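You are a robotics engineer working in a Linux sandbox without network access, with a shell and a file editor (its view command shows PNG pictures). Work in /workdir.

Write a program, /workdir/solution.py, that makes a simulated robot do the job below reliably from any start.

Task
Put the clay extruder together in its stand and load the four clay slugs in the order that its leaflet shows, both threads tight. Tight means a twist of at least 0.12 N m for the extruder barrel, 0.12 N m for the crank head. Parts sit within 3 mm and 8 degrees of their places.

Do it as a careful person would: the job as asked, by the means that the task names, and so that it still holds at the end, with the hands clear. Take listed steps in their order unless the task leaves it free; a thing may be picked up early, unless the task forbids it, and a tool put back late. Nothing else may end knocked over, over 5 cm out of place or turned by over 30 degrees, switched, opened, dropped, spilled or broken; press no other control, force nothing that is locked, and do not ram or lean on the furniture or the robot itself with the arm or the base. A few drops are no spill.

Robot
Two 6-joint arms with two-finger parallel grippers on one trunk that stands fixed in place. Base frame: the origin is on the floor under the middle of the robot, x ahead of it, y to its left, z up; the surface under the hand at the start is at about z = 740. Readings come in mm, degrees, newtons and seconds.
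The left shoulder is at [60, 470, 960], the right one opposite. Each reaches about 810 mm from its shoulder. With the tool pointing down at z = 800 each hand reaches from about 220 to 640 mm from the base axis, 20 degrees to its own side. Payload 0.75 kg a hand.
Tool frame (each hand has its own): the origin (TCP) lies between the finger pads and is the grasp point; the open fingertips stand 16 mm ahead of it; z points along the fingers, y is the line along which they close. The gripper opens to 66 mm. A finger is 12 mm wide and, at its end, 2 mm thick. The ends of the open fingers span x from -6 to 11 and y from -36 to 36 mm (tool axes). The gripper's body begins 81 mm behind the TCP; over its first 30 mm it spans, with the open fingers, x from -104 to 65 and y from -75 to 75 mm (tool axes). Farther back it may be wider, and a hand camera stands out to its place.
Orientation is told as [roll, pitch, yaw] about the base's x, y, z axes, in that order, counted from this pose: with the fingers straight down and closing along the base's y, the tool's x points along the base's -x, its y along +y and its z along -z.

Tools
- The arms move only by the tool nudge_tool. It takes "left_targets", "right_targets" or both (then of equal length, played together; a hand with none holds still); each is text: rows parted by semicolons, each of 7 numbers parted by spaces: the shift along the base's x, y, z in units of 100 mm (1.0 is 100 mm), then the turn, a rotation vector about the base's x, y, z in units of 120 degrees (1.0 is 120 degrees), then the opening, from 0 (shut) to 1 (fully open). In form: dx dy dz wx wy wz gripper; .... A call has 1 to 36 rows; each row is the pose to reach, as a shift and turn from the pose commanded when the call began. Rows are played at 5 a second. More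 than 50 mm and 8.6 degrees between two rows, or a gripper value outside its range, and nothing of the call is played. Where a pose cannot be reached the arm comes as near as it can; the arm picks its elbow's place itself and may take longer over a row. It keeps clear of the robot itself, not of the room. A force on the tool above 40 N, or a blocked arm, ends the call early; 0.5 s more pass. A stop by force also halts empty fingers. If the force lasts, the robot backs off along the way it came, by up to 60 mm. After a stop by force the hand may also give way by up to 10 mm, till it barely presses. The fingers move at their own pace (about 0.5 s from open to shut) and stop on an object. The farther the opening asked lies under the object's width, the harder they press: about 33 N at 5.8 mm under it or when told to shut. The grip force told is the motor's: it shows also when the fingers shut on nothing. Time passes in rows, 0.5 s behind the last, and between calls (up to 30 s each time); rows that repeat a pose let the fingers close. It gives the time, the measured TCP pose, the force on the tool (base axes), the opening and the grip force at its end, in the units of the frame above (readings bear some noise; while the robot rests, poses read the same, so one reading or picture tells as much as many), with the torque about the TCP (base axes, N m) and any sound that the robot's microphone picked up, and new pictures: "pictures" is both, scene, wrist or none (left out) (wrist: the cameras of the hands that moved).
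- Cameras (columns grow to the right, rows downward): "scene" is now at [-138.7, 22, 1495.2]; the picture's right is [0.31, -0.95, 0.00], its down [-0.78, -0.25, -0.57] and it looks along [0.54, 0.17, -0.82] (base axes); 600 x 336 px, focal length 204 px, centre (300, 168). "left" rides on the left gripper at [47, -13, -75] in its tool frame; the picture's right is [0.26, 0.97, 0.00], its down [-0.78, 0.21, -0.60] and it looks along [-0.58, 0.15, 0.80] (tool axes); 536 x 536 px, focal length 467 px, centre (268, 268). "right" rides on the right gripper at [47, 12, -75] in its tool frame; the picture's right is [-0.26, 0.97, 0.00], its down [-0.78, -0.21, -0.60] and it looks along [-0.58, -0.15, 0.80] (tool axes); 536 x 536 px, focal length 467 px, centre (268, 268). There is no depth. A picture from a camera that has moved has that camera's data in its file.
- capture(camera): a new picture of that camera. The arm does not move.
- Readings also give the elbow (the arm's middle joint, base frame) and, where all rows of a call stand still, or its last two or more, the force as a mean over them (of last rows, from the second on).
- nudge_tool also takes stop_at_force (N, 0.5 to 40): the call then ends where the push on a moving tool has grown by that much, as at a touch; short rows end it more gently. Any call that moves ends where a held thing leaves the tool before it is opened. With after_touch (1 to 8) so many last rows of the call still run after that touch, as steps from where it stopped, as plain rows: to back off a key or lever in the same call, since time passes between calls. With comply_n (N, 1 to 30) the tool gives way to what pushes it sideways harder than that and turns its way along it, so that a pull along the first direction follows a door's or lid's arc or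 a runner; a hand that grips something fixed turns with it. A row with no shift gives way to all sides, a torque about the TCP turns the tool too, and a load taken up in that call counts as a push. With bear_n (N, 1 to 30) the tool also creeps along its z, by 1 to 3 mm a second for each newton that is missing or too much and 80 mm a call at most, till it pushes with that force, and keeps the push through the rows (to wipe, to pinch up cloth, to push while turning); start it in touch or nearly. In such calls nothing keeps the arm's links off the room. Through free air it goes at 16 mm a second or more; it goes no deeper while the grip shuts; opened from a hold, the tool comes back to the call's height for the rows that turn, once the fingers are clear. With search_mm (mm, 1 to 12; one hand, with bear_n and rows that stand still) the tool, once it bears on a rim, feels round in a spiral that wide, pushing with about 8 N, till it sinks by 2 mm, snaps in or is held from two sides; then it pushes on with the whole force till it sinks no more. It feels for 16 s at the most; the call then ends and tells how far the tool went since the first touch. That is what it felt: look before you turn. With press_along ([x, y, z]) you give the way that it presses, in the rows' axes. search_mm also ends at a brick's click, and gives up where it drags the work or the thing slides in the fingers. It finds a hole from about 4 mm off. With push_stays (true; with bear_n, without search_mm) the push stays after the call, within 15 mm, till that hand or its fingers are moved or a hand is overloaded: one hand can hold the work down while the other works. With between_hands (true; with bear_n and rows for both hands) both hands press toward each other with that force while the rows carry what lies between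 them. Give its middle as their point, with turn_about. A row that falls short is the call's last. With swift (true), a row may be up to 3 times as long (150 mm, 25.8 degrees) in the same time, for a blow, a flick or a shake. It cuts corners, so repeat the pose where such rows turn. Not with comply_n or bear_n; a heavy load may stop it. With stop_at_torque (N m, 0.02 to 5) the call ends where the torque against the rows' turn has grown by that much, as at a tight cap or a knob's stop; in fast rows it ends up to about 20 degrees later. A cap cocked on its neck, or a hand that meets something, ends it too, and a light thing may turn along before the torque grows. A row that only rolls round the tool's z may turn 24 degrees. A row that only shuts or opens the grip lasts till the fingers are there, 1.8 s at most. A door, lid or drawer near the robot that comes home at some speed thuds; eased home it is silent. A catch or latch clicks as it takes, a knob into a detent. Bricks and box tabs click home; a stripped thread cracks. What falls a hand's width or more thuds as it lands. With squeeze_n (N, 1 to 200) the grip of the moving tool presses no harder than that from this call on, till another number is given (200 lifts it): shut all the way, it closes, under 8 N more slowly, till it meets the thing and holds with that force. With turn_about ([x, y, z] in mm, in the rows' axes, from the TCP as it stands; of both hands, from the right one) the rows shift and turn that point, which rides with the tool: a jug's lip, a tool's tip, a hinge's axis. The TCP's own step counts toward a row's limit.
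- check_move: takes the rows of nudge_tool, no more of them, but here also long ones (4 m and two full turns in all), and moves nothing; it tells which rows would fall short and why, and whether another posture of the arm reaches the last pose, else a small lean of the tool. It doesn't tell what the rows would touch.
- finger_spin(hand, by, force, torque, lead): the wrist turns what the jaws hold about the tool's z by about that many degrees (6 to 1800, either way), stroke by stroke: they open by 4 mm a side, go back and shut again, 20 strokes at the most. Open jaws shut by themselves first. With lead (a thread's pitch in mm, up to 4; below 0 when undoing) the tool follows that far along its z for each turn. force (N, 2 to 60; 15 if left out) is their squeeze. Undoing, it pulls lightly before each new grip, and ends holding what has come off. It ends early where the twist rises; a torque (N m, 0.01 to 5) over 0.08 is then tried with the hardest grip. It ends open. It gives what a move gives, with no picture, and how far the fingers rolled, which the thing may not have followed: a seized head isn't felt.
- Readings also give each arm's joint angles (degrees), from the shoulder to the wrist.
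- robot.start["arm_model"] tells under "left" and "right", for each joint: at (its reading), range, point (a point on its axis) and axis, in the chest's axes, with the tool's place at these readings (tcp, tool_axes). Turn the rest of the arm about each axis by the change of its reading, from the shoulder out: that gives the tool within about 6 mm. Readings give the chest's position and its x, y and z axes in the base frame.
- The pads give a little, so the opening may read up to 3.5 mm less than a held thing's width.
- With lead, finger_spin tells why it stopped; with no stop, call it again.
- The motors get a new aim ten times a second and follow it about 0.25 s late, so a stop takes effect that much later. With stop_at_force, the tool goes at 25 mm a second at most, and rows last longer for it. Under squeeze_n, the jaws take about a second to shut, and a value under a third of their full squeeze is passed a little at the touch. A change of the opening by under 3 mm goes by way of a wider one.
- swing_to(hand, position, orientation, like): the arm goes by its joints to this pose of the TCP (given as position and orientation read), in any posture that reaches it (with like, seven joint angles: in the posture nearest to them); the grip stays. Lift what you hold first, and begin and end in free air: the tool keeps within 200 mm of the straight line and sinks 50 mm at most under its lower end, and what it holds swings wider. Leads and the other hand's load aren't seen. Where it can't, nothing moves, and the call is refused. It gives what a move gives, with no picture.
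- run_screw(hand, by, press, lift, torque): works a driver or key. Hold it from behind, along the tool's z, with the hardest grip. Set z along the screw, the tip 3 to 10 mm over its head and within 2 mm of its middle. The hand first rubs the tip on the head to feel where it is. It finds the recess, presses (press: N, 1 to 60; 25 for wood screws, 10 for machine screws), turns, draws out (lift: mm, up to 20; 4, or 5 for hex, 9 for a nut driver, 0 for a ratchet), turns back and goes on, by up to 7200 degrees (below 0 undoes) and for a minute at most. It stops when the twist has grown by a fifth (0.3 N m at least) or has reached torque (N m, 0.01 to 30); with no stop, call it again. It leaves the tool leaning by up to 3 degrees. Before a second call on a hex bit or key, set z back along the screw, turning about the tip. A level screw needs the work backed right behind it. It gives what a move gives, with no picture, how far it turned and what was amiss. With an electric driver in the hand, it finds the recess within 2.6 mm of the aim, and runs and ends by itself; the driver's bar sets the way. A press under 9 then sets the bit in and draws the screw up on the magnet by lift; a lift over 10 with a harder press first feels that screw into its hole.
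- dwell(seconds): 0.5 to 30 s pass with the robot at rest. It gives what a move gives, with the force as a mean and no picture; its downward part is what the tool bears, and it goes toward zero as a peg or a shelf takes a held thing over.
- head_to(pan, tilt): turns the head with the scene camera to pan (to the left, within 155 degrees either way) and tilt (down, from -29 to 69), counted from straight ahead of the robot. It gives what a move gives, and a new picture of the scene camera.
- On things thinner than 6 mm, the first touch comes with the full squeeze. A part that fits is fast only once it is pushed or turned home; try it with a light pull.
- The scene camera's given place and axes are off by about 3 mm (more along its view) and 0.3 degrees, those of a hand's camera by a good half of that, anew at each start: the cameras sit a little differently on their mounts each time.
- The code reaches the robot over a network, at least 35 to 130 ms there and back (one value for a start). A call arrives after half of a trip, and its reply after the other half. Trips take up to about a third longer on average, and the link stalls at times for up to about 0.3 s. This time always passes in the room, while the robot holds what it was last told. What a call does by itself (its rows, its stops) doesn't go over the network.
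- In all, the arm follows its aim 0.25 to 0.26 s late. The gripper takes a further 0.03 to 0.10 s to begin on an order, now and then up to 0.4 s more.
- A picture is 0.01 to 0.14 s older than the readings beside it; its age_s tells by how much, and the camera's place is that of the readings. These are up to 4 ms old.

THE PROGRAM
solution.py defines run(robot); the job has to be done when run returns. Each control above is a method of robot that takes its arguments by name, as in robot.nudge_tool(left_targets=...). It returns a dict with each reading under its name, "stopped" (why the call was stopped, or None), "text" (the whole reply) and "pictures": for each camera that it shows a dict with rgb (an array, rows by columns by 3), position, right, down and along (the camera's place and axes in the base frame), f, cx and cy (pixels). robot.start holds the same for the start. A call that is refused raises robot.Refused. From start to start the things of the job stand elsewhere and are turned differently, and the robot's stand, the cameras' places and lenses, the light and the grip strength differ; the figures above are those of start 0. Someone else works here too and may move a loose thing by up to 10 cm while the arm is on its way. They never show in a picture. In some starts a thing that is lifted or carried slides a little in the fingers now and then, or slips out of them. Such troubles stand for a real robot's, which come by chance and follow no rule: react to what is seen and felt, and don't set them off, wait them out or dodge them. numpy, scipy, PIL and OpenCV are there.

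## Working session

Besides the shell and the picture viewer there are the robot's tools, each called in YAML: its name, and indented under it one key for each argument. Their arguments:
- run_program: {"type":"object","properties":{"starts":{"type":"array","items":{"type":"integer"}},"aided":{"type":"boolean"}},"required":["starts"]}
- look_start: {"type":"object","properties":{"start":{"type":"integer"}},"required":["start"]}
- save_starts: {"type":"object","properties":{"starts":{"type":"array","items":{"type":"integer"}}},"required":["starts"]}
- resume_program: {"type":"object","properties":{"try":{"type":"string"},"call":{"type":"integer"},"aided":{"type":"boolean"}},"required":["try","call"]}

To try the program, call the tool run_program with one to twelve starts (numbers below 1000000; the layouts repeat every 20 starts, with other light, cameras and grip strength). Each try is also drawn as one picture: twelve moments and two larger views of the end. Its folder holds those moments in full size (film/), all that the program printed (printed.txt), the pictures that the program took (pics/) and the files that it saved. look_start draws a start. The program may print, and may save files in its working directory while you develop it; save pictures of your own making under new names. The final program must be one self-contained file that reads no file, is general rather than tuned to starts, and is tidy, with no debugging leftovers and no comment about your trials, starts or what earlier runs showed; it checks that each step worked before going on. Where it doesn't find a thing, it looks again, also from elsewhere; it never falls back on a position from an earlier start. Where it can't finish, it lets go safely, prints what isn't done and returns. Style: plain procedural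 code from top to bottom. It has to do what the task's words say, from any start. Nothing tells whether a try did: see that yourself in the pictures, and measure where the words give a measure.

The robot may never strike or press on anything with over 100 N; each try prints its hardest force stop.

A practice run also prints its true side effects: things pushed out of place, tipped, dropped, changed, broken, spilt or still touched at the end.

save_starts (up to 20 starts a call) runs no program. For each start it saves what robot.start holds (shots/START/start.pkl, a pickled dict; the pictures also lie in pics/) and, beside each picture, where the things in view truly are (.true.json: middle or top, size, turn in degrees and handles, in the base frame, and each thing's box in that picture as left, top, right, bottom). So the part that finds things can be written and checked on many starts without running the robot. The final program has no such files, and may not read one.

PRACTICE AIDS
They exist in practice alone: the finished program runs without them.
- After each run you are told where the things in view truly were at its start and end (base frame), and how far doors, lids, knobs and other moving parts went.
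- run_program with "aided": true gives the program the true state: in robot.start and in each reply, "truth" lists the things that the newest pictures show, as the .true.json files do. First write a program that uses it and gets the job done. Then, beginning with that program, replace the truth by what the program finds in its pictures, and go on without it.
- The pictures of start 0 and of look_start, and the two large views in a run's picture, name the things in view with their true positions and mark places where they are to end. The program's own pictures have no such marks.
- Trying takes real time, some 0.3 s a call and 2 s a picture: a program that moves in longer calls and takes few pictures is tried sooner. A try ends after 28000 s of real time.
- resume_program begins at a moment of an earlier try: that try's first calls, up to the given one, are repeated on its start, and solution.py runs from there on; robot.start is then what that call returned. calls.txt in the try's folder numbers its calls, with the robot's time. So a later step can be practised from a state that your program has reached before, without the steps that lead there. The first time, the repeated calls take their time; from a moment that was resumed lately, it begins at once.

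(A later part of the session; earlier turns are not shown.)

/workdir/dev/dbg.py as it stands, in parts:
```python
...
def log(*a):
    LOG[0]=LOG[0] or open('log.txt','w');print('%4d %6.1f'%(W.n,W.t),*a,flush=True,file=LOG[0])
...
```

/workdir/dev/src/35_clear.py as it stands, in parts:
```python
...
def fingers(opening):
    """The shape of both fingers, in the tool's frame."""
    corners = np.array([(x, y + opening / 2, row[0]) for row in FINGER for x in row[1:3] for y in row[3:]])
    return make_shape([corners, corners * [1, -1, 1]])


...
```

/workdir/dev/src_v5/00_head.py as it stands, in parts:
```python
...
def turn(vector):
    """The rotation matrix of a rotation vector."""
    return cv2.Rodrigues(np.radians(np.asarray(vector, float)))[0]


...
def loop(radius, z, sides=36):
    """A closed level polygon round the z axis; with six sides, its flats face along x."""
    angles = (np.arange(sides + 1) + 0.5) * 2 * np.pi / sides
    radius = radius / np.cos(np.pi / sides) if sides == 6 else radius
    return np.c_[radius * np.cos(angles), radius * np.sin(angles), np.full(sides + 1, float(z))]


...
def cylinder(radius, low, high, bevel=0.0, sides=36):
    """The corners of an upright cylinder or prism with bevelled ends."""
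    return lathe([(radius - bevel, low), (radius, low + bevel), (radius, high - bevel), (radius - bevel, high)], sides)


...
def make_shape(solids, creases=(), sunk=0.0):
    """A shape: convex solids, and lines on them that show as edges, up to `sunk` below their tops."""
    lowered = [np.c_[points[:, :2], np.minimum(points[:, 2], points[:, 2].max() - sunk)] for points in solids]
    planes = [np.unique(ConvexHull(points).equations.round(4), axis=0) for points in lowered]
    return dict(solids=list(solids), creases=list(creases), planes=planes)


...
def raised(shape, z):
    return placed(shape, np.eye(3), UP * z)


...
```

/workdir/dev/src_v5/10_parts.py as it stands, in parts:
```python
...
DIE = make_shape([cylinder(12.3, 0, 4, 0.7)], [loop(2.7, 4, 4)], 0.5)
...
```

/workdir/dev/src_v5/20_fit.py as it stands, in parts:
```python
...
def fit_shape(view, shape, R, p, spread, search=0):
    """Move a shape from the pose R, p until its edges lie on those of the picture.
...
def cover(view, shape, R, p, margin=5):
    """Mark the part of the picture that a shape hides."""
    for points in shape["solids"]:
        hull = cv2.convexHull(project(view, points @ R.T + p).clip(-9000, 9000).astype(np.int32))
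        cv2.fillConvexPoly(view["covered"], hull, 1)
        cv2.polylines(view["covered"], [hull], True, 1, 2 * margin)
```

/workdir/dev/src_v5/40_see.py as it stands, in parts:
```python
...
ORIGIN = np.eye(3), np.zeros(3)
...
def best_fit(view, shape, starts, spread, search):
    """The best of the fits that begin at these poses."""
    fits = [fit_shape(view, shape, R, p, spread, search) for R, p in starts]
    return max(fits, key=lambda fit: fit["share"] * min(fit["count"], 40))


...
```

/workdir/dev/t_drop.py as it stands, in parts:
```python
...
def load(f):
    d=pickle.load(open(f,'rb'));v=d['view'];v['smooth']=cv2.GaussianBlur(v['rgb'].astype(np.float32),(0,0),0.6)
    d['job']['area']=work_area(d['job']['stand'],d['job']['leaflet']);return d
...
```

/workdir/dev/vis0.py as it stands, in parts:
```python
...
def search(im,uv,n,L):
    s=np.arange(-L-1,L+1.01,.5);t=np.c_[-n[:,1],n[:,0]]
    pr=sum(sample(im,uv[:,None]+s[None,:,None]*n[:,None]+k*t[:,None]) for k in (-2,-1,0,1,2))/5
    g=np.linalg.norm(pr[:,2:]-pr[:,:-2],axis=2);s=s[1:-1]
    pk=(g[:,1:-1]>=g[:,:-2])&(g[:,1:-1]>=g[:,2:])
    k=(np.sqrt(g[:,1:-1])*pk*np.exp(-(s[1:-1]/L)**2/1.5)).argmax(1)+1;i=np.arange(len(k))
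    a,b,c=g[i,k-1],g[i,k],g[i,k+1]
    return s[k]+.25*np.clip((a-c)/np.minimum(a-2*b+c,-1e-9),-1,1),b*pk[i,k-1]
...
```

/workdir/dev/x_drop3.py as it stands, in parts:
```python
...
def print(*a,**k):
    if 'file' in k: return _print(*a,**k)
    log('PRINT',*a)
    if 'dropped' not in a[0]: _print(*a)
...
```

```bash
cd /workdir && cat > dev/an73.py <<'EOF'
import sys,glob,re,pickle,cv2,numpy as np
np.set_printoptions(precision=1,suppress=True,linewidth=200,formatter={'float':lambda x:'%4.1f'%x})
for f in sorted(glob.glob('dev/src/*.py')): exec(open(f).read())
T=[]
for d in ('040_start248','040_start251','040_start255','046_start348','046_start351','041_start272','040_start259'):
    d='runs/'+d
    L=open(d+'/log.txt').read().splitlines();i=[k for k,l in enumerate(L) if re.search(r'put_in +\w+ die',l)];ns=[]
    for l in L[i[0]+1:]:
        if 'measure_load' in l and int(l.split()[0]) not in ns: ns.append(int(l.split()[0]))
        if 'line_up' in l: break
    first=None
    for n in ns:
        v=[pickle.load(open(f,'rb')) for f in sorted(glob.glob(d+'/views/%04d_*.pkl'%n))];v=[x for x in v if x['who']=='measure_load'][-1]
        v['smooth']=cv2.GaussianBlur(v['rgb'].astype(np.float32),(0,0),0.6);v['covered'][:]=0;cover(v,fingers(23.6),*ORIGIN)
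        R,p=first=first or (v['fit']['R'],v['fit']['p'])
        out=[]
        for sw in (0,-6,6):
            f=fit_shape(v,v['shape'],turn([0,sw,0])@R,p,[2.5,0.4,2.5,0.7,3,0.7],10);out.append('%.2f %s %5.1f'%(f['share'],f['p'],f['R'][0,2]*57.3))
        print(d[5:],n,' | '.join(out))
EOF
python3 dev/an73.py; ls runs/046_start351/ov | grep -E '^00(67|69|71)'; python3 - <<'EOF'
import glob,cv2,numpy as np
fs=[f for d in ('046_start351','046_start348') for f in sorted(glob.glob('/workdir/runs/%s/ov/*measure_load*'%d))[3:6]]
T=[cv2.resize(cv2.imread(f),(500,500),interpolation=cv2.INTER_CUBIC) for f in fs]
cv2.imwrite('/workdir/view/tmp.png',np.vstack([np.hstack(T[:3]),np.hstack(T[3:])]))
EOF
```

```text
040_start248 69 0.90 [ 4.1 -0.1 14.4]   1.2 | 0.88 [ 3.6 -0.2 15.2]   3.6 | 0.85 [ 3.8 -0.3 14.1]  -5.0
040_start248 71 0.89 [ 4.2 -0.0 14.1]   0.4 | 0.89 [ 3.9 -0.1 14.8]   2.3 | 0.88 [ 3.9 -0.2 14.0]  -5.3
040_start248 73 0.87 [ 4.4  0.0 13.9]  -0.2 | 0.90 [ 3.8 -0.2 15.0]   3.0 | 0.90 [ 4.1 -0.2 13.6]  -5.7
040_start251 76 0.82 [ 3.3 -0.4 14.7]   2.4 | 0.85 [ 2.9 -0.5 15.5]   4.8 | 0.83 [ 3.0 -0.6 14.8]  -3.2
040_start251 78 0.81 [ 3.2 -0.5 15.3]   2.0 | 0.79 [ 2.6 -0.8 16.5]   5.9 | 0.80 [ 3.1 -0.8 14.9]  -4.5
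040_start251 81 0.80 [ 3.5 -0.5 14.7]   1.3 | 0.78 [ 2.8 -0.8 16.1]   5.3 | 0.84 [ 4.0 -0.3 13.8]  -1.1
040_start255 73 0.82 [ 3.8 -0.1 14.6]   1.4 | 0.83 [ 3.3 -0.2 15.7]   4.3 | 0.81 [ 3.4 -0.3 14.6]  -4.5
040_start255 75 0.82 [ 3.7 -0.1 15.0]   1.6 | 0.83 [ 3.2 -0.2 15.9]   4.0 | 0.86 [ 3.7 -0.2 14.4]  -5.3
040_start255 77 0.85 [ 3.8 -0.1 14.9]   0.9 | 0.83 [ 3.3 -0.2 15.8]   3.3 | 0.86 [ 3.7 -0.3 14.3]  -5.5
046_start348 72 0.87 [ 3.5 -0.7 15.4]   1.6 | 0.87 [ 2.8 -1.0 16.6]   5.3 | 0.85 [ 3.5 -0.8 14.5]  -5.1
046_start348 74 0.87 [ 3.7 -0.6 15.0]   0.5 | 0.89 [ 2.9 -0.9 16.5]   4.7 | 0.86 [ 3.6 -0.8 14.5]  -5.4
046_start348 76 0.89 [ 3.8 -0.6 14.4]   1.8 | 0.90 [ 3.5 -0.7 14.9]   3.8 | 0.85 [ 3.7 -0.8 14.1]  -5.0
046_start351 67 0.84 [ 4.3 -0.0 13.7]   0.4 | 0.86 [ 4.0 -0.1 14.3]   2.2 | 0.82 [ 3.7 -0.2 14.1]  -4.4
046_start351 69 0.93 [ 4.4 -0.1 14.0]  -0.3 | 0.91 [ 4.0 -0.1 14.7]   1.5 | 0.87 [ 3.9 -0.3 14.2]  -5.3
046_start351 71 0.81 [ 4.4 -0.1 14.0]  -1.1 | 0.84 [ 3.9 -0.2 14.9]   1.7 | 0.86 [ 3.9 -0.4 14.2]  -5.4
041_start272 84 0.92 [ 2.2  0.1 17.1]  -4.0 | 0.92 [ 1.7  0.2 18.0]  -2.2 | 0.92 [ 2.6 -0.0 16.3]  -5.5
041_start272 86 0.81 [ 1.9  0.1 17.6]  -2.9 | 0.79 [ 1.3  0.3 18.7]  -0.5 | 0.77 [ 1.3  0.4 17.8]  -8.9
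041_start272 88 0.94 [ 2.7 -0.0 15.9]  -5.0 | 0.92 [ 2.2  0.1 16.9]  -3.2 | 0.78 [ 1.8  0.2 16.5]  -9.8
040_start259 70 0.92 [ 1.9 -0.0 17.9] -22.7 | 0.93 [ 1.6 -0.1 18.6] -22.1 | 0.83 [ 0.1 -0.3 19.6] -28.0
040_start259 72 0.66 [ 3.5 -0.1 19.0] -26.2 | 0.45 [ 1.5  0.2 18.5] -20.6 | 0.97 [ 2.9  0.1 19.1] -29.8
040_start259 74 0.96 [ 2.6  0.0 19.7] -29.3 | 0.45 [ 1.4 -0.1 17.8] -18.0 | 0.96 [ 2.9  0.1 19.1] -29.8
0067_027_measure_load.png
0069_028_measure_load.png
0069_029_measure_mouth.png
0071_030_measure_load.png
```

View /workdir/view/tmp.png

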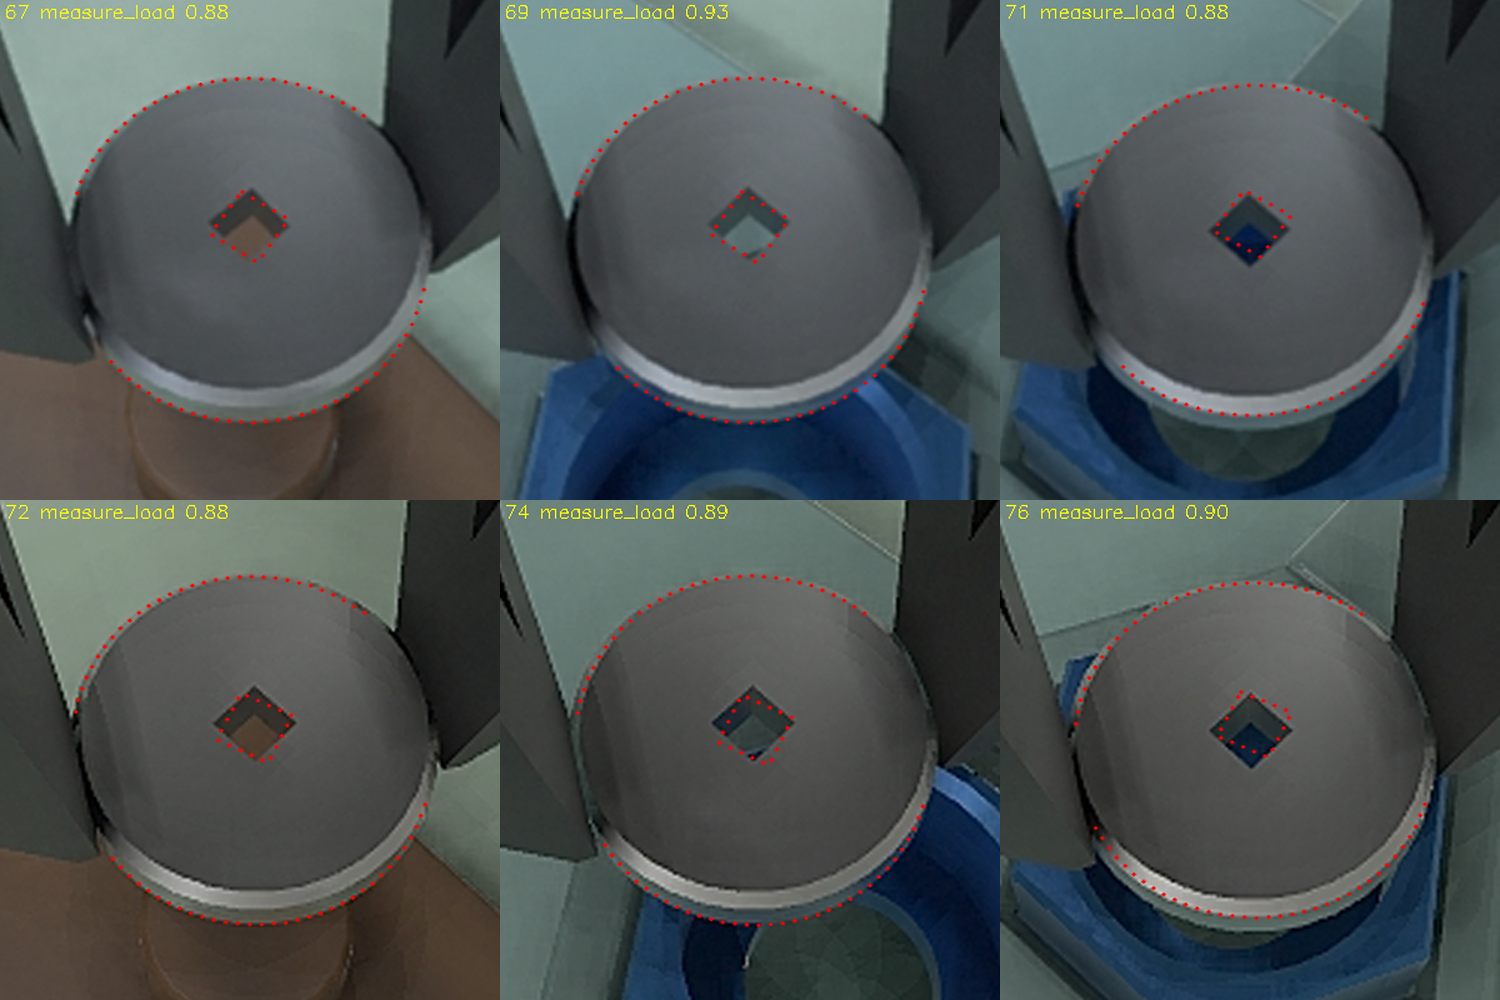

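```bash
cd /workdir && sed -n 20,99p dev/src/00_head.py; cat > dev/an74.py <<'EOF'
import sys,glob,re,pickle,cv2,numpy as np
from multiprocessing import Pool
np.set_printoptions(precision=2,suppress=True,linewidth=200)
for f in sorted(glob.glob('dev/src/*.py')): exec(open(f).read())
MODELS=dict(old=DIE,c10=make_shape([cylinder(12.3,0,4,1.0)],[loop(2.7,4,4),loop(11.3,4),loop(12.3,3)],0.5),
  c10n=make_shape([cylinder(12.3,0,4,1.0)],[loop(11.3,4),loop(12.3,3)],0.5),
  c10t=make_shape([cylinder(12.3,0,4,1.0)],[loop(11.3,4)],0.5),
  c08=make_shape([cylinder(12.3,0,4,0.8)],[loop(11.5,4),loop(12.3,3.2)],0.5))
def one(d):
    L=open(d+'/log.txt').read().splitlines();i=[k for k,l in enumerate(L) if re.search(r'put_in +\w+ die',l)];ns=[]
    if not i: return
    for l in L[i[0]+1:]:
        if 'measure_load' in l and int(l.split()[0]) not in ns: ns.append(int(l.split()[0]))
        if 'line_up' in l: break
    if len(ns)!=3: return
    V=[]
    for n in ns:
        v=[pickle.load(open(f,'rb')) for f in sorted(glob.glob(d+'/views/%04d_*.pkl'%n))];v=[x for x in v if x['who']=='measure_load'][0]
        v['smooth']=cv2.GaussianBlur(v['rgb'].astype(np.float32),(0,0),0.6);v['covered'][:]=0;cover(v,fingers(23.6),*ORIGIN);V.append(v)
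    res={}
    for k,m in MODELS.items():
        R,p=V[0]['start'];out=[[*p,R[0,2]*57.3,0]]
        for v in V:
            f=best_fit(v,raised(m,0.3),[(turn([0,sw,0])@R,p+s*R[:,2]) for sw in (0,-6,6) for s in (0,3,-3)],[2.5,0.4,2.5,0.7,3,0.7],10);R,p=f['R'],f['p'];out.append([*p,R[0,2]*57.3,f['share']])
        res[k]=np.array(out)
    return d,res
if __name__=='__main__':
    ds=[d for d in sorted(glob.glob('runs/04[0136]_start*'))];RS=[r for r in Pool(2).map(one,ds) if r];pickle.dump(RS,open('/tmp/die.pkl','wb'))
    for k in MODELS:
        A=np.array([r[1][k] for r in RS if '259' not in r[0]]);D=np.r_[A[:,2]-A[:,1],A[:,3]-A[:,2]][:,:4]
        print(k,'rms step',np.sqrt((D**2).mean(0)),'max',np.abs(D).max(0),'| from grip mean',(A[:,1:]-A[:,:1]).mean((0,1))[:4],'sd',(A[:,1:]-A[:,:1]).std((0,1))[:4],'share %.2f min %.2f'%(A[:,1:,4].mean(),A[:,1:,4].min()))
EOF
time OMP_NUM_THREADS=1 python3 dev/an74.py
```

```text
class Trouble(Exception):
    """A step did not work."""


# ---------------------------------------------------------------- geometry

def turn(vector):
    """The rotation matrix of a rotation vector."""
    return cv2.Rodrigues(np.radians(np.asarray(vector, float)))[0]


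def turn_of(matrix):
    """The rotation vector of a rotation matrix."""
    return Rotation.from_matrix(matrix).as_rotvec(degrees=True)


def heading(vector):
    """The angle of a vector's first two coordinates."""
    return np.degrees(np.arctan2(vector[1], vector[0]))


def lean(R):
    """The angle between a frame's z axis and the vertical."""
    return np.degrees(np.arccos(np.clip(R[2, 2], -1, 1)))


def wrapped(angle, period=360.0):
    """The angle less the nearest multiple of the period."""
    return (angle + period / 2) % period - period / 2


def pointing(yaw, tilt):
    """A tool orientation: fingers down, swung forward by tilt, then turned about the vertical by yaw."""
    return turn(UP * yaw) @ turn([0, -tilt, 0]) @ DOWN


def loop(radius, z, sides=36):
    """A closed level polygon round the z axis; with six sides, its flats face along x."""
    angles = (np.arange(sides + 1) + 0.5) * 2 * np.pi / sides
    radius = radius / np.cos(np.pi / sides) if sides == 6 else radius
    return np.c_[radius * np.cos(angles), radius * np.sin(angles), np.full(sides + 1, float(z))]


def lathe(profile, sides=36):
    """The corners of a convex solid with this profile of (radius, height) pairs."""
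    return np.vstack([loop(radius, z, sides)[:-1] for radius, z in profile])


def cylinder(radius, low, high, bevel=0.0, sides=36):
    """The corners of an upright cylinder or prism with bevelled ends."""
    return lathe([(radius - bevel, low), (radius, low + bevel), (radius, high - bevel), (radius - bevel, high)], sides)


def box(low, high, bevel=0.0):
    """The corners of a box with bevelled edges."""
    signs = np.array(list(itertools.product((-1, 1), repeat=3)))
    middle, half = (np.array(high) + low) / 2, (np.array(high) - low) / 2
    return np.vstack([middle + signs * (half - bevel + bevel * axis) for axis in np.eye(3)])


def make_shape(solids, creases=(), sunk=0.0):
    """A shape: convex solids, and lines on them that show as edges, up to `sunk` below their tops."""
    lowered = [np.c_[points[:, :2], np.minimum(points[:, 2], points[:, 2].max() - sunk)] for points in solids]
    planes = [np.unique(ConvexHull(points).equations.round(4), axis=0) for points in lowered]
    return dict(solids=list(solids), creases=list(creases), planes=planes)


def placed(shape, R, p):
    """A shape turned by R and then shifted by p."""
    return dict(solids=[points @ R.T + p for points in shape["solids"]],
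                creases=[points @ R.T + p for points in shape["creases"]],
                planes=[np.c_[faces[:, :3] @ R.T, faces[:, 3] - faces[:, :3] @ R.T @ p] for faces in shape["planes"]])


def raised(shape, z):
    return placed(shape, np.eye(3), UP * z)


def joined(shapes):
    return {key: [item for shape in shapes for item in shape[key]] for key in ("solids", "creases", "planes")}
old rms step [0.34 0.13 0.65 2.49] max [1.2  0.41 2.45 8.29] | from grip mean [-0.09 -0.08 -0.28  0.1 ] sd [0.94 0.22 1.27 1.84] share 0.92 min 0.78
c10 rms step [0.26 0.07 0.47 0.69] max [0.62 0.16 1.14 1.97] | from grip mean [ 0.7   0.09 -1.99 -0.1 ] sd [0.92 0.23 1.31 0.79] share 0.85 min 0.70
c10n rms step [0.29 0.07 0.53 0.67] max [0.75 0.2  1.26 1.65] | from grip mean [ 0.7   0.09 -2.   -0.14] sd [0.91 0.23 1.31 0.77] share 0.86 min 0.70
c10t rms step [0.29 0.06 0.5  0.82] max [0.69 0.21 1.24 2.29] | from grip mean [ 0.81  0.11 -2.19  0.08] sd [0.93 0.24 1.32 0.78] share 0.93 min 0.79
c08 rms step [0.26 0.06 0.48 0.7 ] max [1.02 0.16 1.98 2.27] | from grip mean [ 0.39  0.03 -1.33 -0.48] sd [1.01 0.17 1.39 0.75] share 0.93 min 0.81
real	0m24.864s
user	0m45.564s
sys	0m0.284s
```

```bash
cd /workdir && ls dev/src && wc -l dev/src/*.py && cat dev/src/60_handle.py
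```

```text
00_head.py
10_parts.py
20_fit.py
25_spot.py
30_arm.py
35_clear.py
40_see.py
50_find.py
60_handle.py
65_check.py
70_screw.py
80_run.py
   99 dev/src/00_head.py
   66 dev/src/10_parts.py
  143 dev/src/20_fit.py
  145 dev/src/25_spot.py
  216 dev/src/30_arm.py
  114 dev/src/35_clear.py
  137 dev/src/40_see.py
  234 dev/src/50_find.py
  334 dev/src/60_handle.py
  127 dev/src/65_check.py
  108 dev/src/70_screw.py
   92 dev/src/80_run.py
 1815 total


# ---------------------------------------------------------------- picking up and putting in

SOCKET_TOP = 50.75
TOUCHING = -1.5  # the least room, as `comfort` tells it, with which a grip is still tried
SHIFTS = np.vstack([np.zeros(3), 3 * np.eye(3), -3 * np.eye(3)])


def assembly(job):
    """The stand with those parts in it that show from outside."""
    return joined([STAND] + [placed(PARTS[name]["shape"], *pose) for name, pose in job["seats"].items()])


def mouth(job):
    """The stand's uppermost part, with its origin in the mouth that takes the next one, and that mouth's height."""
    if not job["seats"]:
        return raised(STAND, -SOCKET_TOP), SOCKET_TOP
    name, (_, seat) = list(job["seats"].items())[-1]
    return raised(PARTS[name]["shape"], -PARTS[name]["height"]), seat[2] + PARTS[name]["height"]


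def mouth_place(job):
    return job["stand"][1] + UP * mouth(job)[1]


def tool_place(grip, R, p):
    """The tool's position for gripping, turned as R, at the point p."""
    return p - R @ [grip[1], 0, grip[2]]


def grip_pose(grip, p, yaw, tilt):
    """The tool's pose for gripping an upright part that stands at p."""
    R = pointing(yaw, tilt)
    return R, tool_place(grip, R, p + UP * grip[0])


def best_yaw(arm, grip, solids, points, R, p, tilt, period):
    """How well it suits to hold a part at this pose, and the best yaw for that."""
    middle = outward(arm, p)
    first = middle + wrapped(heading(R[:, 1]) - middle, period) if period else middle
    yaws = [yaw for yaw in first + np.arange(-12, 13) * (period or 10) if abs(yaw - middle) <= 120]
    return max((comfort(arm, solids, points, *grip_pose(grip, p, yaw, tilt)) - abs(yaw - middle) / 90, yaw)
               for yaw in yaws)


def entry_yaw(job, arm, name, solids, grip, tilt):
    """How well it suits to bring a part to the mouth with this grip and tilt, and the best yaw for that."""
    points, period = hand_points(PARTS[name]["width"] + 18), 60 * (name == "nozzle")
    return best_yaw(arm, grip, solids, points, job["stand"][0], mouth_place(job) + UP * 15, tilt, period)


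def plan(job, name):
    """Choose the arm and how to turn the tool for picking a part up, such that it can be put in as well."""
    part = PARTS[name]
    R, p = job["places"][name]
    round_part, round_stand = obstacles(job, p), obstacles(job, job["stand"][1])
    points = hand_points(part["width"] + 18)
    coming_in = np.vstack([points, points - [0, 0, 25]])
    best = dict(score=-np.inf)
    for tilt, arm in itertools.product(sorted(range(-16, 57, 4), key=abs), job["arms"]):
        if best["score"] > 10 - abs(tilt) / 8:
            break
        picking, yaw = best_yaw(arm, part["grip"], round_part, coming_in, R, p, tilt, part["period"])
        room = min(picking, entry_yaw(job, arm, name, round_stand, part["grip"], tilt)[0])
        if room - abs(tilt) / 8 > best["score"]:
            best = dict(score=room - abs(tilt) / 8, room=room, arm=arm, R=pointing(yaw, tilt))
    return best


def set_fingers(job, arm, opening, **options):
    move(job, arm, [arm["aim"]] * 2, opening, **options)


def rise(job, arm, height):
    """Lift the tool straight up."""
    pose = tool_pose(arm)
    glide(job, arm, *lifted(arm, pose, pose[1][2] + height))


def over(arm, name, grip, R, p):
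    """The pose from which the open fingers come down round a part, to the pose R, p."""
    return lifted(arm, (R, p - R[:, 2] * (PARTS[name]["height"] - grip[0] - grip[2] + 32)))


def close_in(job, arm, name, R, p, level=1.3):
    """Bring the open fingers down round a part, to within `level` of this pose's height."""
    arm["asked"] = min(PARTS[name]["width"] + 18, FULL_OPENING)
    steer(job, arm, *lifted(arm, (R, p - R[:, 2] * 8)), 2.5, 4)
    steer(job, arm, R, p, 1.1, level)


def shut_on(job, arm, name, by_its_ends=False):
    """Shut the fingers on a part, and check that they hold something of its size."""
    set_fingers(job, arm, 0, squeeze_n=PARTS[name]["squeeze"])
    arm["width"] = PARTS[name]["height" if by_its_ends else "width"]
    if not holds(arm):
        raise Trouble(f"the fingers did not close on {called(name)}")


def measure_part(job, arm, name):
    """Fit a part anew from just above its place. A die that was lost may lie on its rest or beside it."""
    (R, p), view = job["places"][name], look(job, arm)
    if name in job["fallen"] and (lean(R) > 2 or at_stand(job, p)):
        fit = fit_fallen(view, name, [R], middle_of(name, R, p), 4, 25)
    else:
        levels = (0, -DIE_REST, DIE_REST) if name == "die" and name in job["fallen"] else (0,)
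        fit = max((fit_part(view, name, R, p + UP * level, 4, 25) for level in levels), key=merit)
    if fit["share"] < 0.55 or np.linalg.norm(fit["p"] - p) > 20:
        raise Trouble(f"{called(name)} is no longer where it was")
    job["places"][name] = fit["R"], fit["p"]
    return fit


def pick(job, arm, name, grip, R):
    """Grip a part with the tool turned as R, and lift it.

    On the stand, the fingertips keep above the mouth. Near the base, the part is drawn out from under its edge.
    """
    R_part, p_part = job["places"][name]
    travel(job, arm, *over(arm, name, grip, R, tool_place(grip, R, p_part + R_part[:, 2] * grip[0])), FULL_OPENING)
    fit = measure_part(job, arm, name)
    R = fit["R"] @ R_part.T @ R
    p = tool_place(grip, R, fit["p"] + fit["R"][:, 2] * grip[0])
    if at_stand(job, middle_of(name, fit["R"], fit["p"])):
        tips = box([-2, -PARTS[name]["width"] / 2, 16], [8, PARTS[name]["width"] / 2, 16])
        p[2] = max(p[2], mouth_place(job)[2] + 2 - (tips @ R[2]).min())
        close_in(job, arm, name, R, p)
    elif name == "die" and name in job["fallen"]:
        close_in(job, arm, name, R, p + UP * 5)
        press_down(job, arm, R, p - UP * 3, 0.5)
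    else:
        close_in(job, arm, name, R, p)
    shut_on(job, arm, name, abs(R[:, 1] @ fit["R"][:, 2]) > 0.7)
    R, p = tool_pose(arm)
    off_base = np.array([np.clip(SHADE_EDGE - p[0], 0, 15), 0, 0])
    off_middle = R[:, 1] @ (middle_of(name, fit["R"], fit["p"]) - p)
    arm["load"] = dict(name=name, R=R.T @ fit["R"], p=R.T @ (fit["p"] - p) - [0, off_middle, 0],
                       origin=(fit["R"], fit["p"] + off_base))
    del job["places"][name]
    glide(job, arm, *lifted(arm, (R, p + off_base), p[2] + 25))


def holding_pose(arm, R, p):
    """The tool's pose that holds its load at p, upright in the frame R, with the pads closing along that frame's y."""
    load = arm["load"]
    up = load["R"][:, 2]
    sideways = np.array([0, 1, 0]) - up * up[1]
    sideways /= np.linalg.norm(sideways)
    R_tool = R @ np.array([np.cross(sideways, up), sideways, up])
    return R_tool, p - R_tool @ load["p"]


def measure_mouth(job, view):
    """The pose of the stand's uppermost mouth as this picture shows it."""
    top, height = mouth(job)
    R, p = job["stand"][0], job["stand"][1] + UP * height
    shape = raised(assembly(job), -height)
    whole = best_fit(view, shape, [(R, p + shift) for shift in SHIFTS], [3, 3, 3, 1, 1, 1.5], 16)
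    fit = fit_shape(view, dict(top, planes=shape["planes"]), whole["R"], whole["p"], [0.7, 0.7, 0.7, 0.7, 0.7, 1.5])
    if fit["share"] < 0.45 or fit["count"] < 20:
        raise Trouble("the extruder doesn't show as it should")
    return whole["R"], fit["p"]


def hover(job, arm, yaw):
    """Bring the load over the mouth, as little to one side as lets the camera see it, and measure both."""
    entry = mouth_place(job)
    rim = entry + loop(15, 0)
    choices = []
    for x, y in itertools.product(range(-30, 31, 5), repeat=2):
        R, p = holding_pose(arm, turn(UP * yaw), entry + turn(UP * yaw) @ [x, y, 16])
        seen = visible(arm["view"], project(arm["view"], (rim - p) @ R)).mean()
        choices.append((min(seen, 0.85) - np.hypot(x, y) / 70 + min(slack(arm, R, p) - 3, 0) / 10, R, p))
    _, R, p = max(choices, key=lambda choice: choice[0])
    travel(job, arm, *lifted(arm, (R, p)))
    return measure_mouth(job, look(job, arm))


def let_go(job, arm, height, back=0.0):
    """Stop pressing, open the fingers, and draw the hand so far back along them and then up by this height."""
    arm["load"] = None
    glide(job, arm, *tool_pose(arm))
    set_fingers(job, arm, FULL_OPENING)
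    if back:
        R, p = tool_pose(arm)
        glide(job, arm, *lifted(arm, (R, p - R[:, 2] * back)))
    rise(job, arm, height)


def above_grip(name, grip="grip"):
    """How far the open hand has to rise to come clear of a part."""
    return PARTS[name]["height"] - PARTS[name][grip][0] + 25


def fingertip_room(arm):
    """How far the load may go into the mouth before the fingertips meet the rim. With the crank they pass outside."""
    load = arm["load"]
    if load["name"] == "crank":
        return np.inf
    return min((np.array([x, 0, 16]) - load["p"]) @ load["R"][:, 2] for x in (-3, 9))


def line_up(job, arm, name):
    """Hold the load just over the mouth, turned to fit. Gives its frame and the mouth's place."""
    up, foot = arm["load"]["R"][:, 2], arm["load"]["p"]
    tilt = heading([-up[2], -up[0]])
    suits, yaw = entry_yaw(job, arm, name, obstacles(job, job["stand"][1]), (0, foot[0], foot[2]), tilt)
    if suits < -5:
        raise Trouble(f"{called(name)} has swung in the fingers, too far to be put in")
    R_mouth, entry = hover(job, arm, yaw)
    R = R_mouth @ turn(UP * (yaw - heading(R_mouth[:, 0])))
    if name == "nozzle":
        held = R_mouth.T @ holding_pose(arm, R, entry)[0] @ arm["load"]["R"]
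        R = R @ turn(-UP * wrapped(heading(held[:, 0]), 60))
    steer(job, arm, *holding_pose(arm, R, entry + R[:, 2] * 11), 2, 3)
    look(job, arm)
    steer(job, arm, *holding_pose(arm, R, entry + R[:, 2] * max(3.5, 1.5 - fingertip_room(arm))), 0.6, 1.5)
    return R, entry


def lower(job, arm, name, R, entry):
    """Lower the load into the mouth as far as the fingertips allow (the die not at all). Tells if it went in."""
    wanted, enough, hardest = PARTS[name]["entering"]
    if not wanted:
        return True
    depth = min(wanted, fingertip_room(arm) - 1)
    return press_down(job, arm, *holding_pose(arm, R, entry - R[:, 2] * depth), hardest) < max(depth - enough, 1.5)


def note_put_in(job, arm):
    """Note that the load is now in the stand."""
    name = arm["load"]["name"]
    if "rest" in PARTS[name]:
        turned = heading((job["stand"][0].T @ tool_pose(arm)[0] @ arm["load"]["R"])[:, 0])
        job["seats"][name] = turn(UP * turned * (name == "crank")), UP * PARTS[name]["rest"]
    job["put_in"].append(name)


def put_in(job, arm, name):
    """Set the load into the mouth and let go of it. A loose part slides down the rest of the way."""
    look(job, arm)
    for _ in range(3):
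        if lower(job, arm, name, *line_up(job, arm, name)):
            break
        rise(job, arm, 20)
    else:
        raise Trouble(f"{called(name)} did not go in")
    note_put_in(job, arm)
    let_go(job, arm, above_grip(name))


def set_down(job, arm, R_part, place):
    """Set the load down on a place, turned as R_part, and let go of it."""
    load = arm["load"]
    R = R_part @ load["R"].T
    middle = R @ middle_of(load["name"], load["R"], load["p"])
    p = place - [middle[0], middle[1], (load_points(load) @ R[2]).min()]
    rise(job, arm, 25)
    travel(job, arm, *lifted(arm, (R, p + UP * 15)))
    press_down(job, arm, R, p - UP * 3, 0.0)
    job["places"][load["name"]] = R_part, R @ load["p"] + p
    let_go(job, arm, above_grip(load["name"]), 25)


# ---------------------------------------------------------------- standing a fallen part up

def clear_place(job, arm, solids):
    """A place on the table that has room round it and lies well within the arm's reach."""
    places = job["stand"][1] + [(x, y, 0) for x in range(-120, 101, 20) for y in range(-260, 261, 20)]
    return max(places, key=lambda place: min(clearance(solids, place + loop(5, 5, 4)), 70)
               - abs(np.linalg.norm((place - arm["shoulder"])[:2]) - 450) / 8)


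def settling(name, angle, swing):
    """What it costs to let go of a part that leans by this angle, in a direction so far from straight outward.

    The cost is least if it surely drops on its foot. Lying, it is stood up most easily if it points to one side.
    """
    quarters = round(abs(angle) / 90)
    tipping = heading([PARTS[name]["height"], PARTS[name]["width"]])
    off = abs(wrapped(angle, 90))
    if off >= (90 - tipping if quarters == 1 else tipping) / 2:
        return np.inf
    aside = abs(swing) if angle > 0 else 180 - abs(swing)
    return quarters * (10 + abs(aside - 70) / 20) + off / 15


def ways_to_turn(job, arm, name, grip, points):
    """The ways to move a part to a clear place, as (worth, its orientation, the tool's, its pose there).

    Gripped by its sides, it can be tipped up. Gripped by its ends, it can only be laid down more handily.
    """
    part, R_part, solids = PARTS[name], job["places"][name][0], obstacles(job)
    place = clear_place(job, arm, solids)
    middle = outward(arm, place)
    settings = [(comfort(arm, solids, points, *grip_pose(grip, place, middle + swing, tilt)) - abs(swing) / 90,
                 swing, tilt) for swing in range(-120, 121, 20) for tilt in range(-50, 81, 5)]
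    crosswise = pointing(best_yaw(arm, grip, solids, points, turn(UP * middle), place, 0, 180)[1], 0)
    ends = [R_part] if "seat" in part else [R_part, R_part @ turn([180, 0, 0])]
    ways = []
    for tilt in range(-180, 180, 5):
        endings = [(room / 2 - settling(name, wrapped(tilt - last), swing) + np.cos(np.radians(last)), swing, last)
                   for room, swing, last in settings if room > 0]
        worth, swing, last = max(endings, default=(-np.inf, 0, 0))
        ways += [(worth, end, end @ pointing(yaw, tilt), pointing(middle + swing, last))
                 for end in ends for yaw in range(0, 360, 30 if part["period"] else 10)]
        ways += [(-15, R_part, R_part @ turn([side, 0, 0]) @ pointing(0, tilt), crosswise)
                 for side in (90, -90) if name not in TALL_PARTS]
    return [(worth - R[2, 2], end, R, (R_there @ R.T @ end, place)) for worth, end, R, R_there in ways
            if worth > -np.inf and R[2, 2] < -0.55 and abs(R[2, 1]) < 0.15]


def turn_over(job, name):
    """Set a part on a clear place: upright, or else so that it can be stood up next. Tells if a hand could grip it."""
    part, (R_part, foot) = PARTS[name], job["places"][name]
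    grip, middle = (part["body"], 3, 16 if name == "die" else 12), middle_of(name, R_part, foot)
    solids = obstacles(job, np.linspace(foot, foot + R_part[:, 2] * part["height"], 5))
    points = hand_points(part["width"] + 18)
    choices = []
    for arm in job["arms"]:
        for worth, end, R, goal in ways_to_turn(job, arm, name, grip, points):
            room = comfort(arm, solids, points, R, tool_place(grip, R, middle + UP * 5))
            if room > TOUCHING:
                choices.append((worth + room, arm, end, R, goal))
    if not choices:
        return False
    _, arm, end, R, goal = max(choices, key=lambda choice: choice[0])
    job["places"][name] = end, middle - end[:, 2] * grip[0]
    job["fallen"].add(name)
    pick(job, take_turn(job, arm), name, grip, R)
    arm["load"]["origin"] = goal
    set_down(job, arm, *goal)
    return True
```

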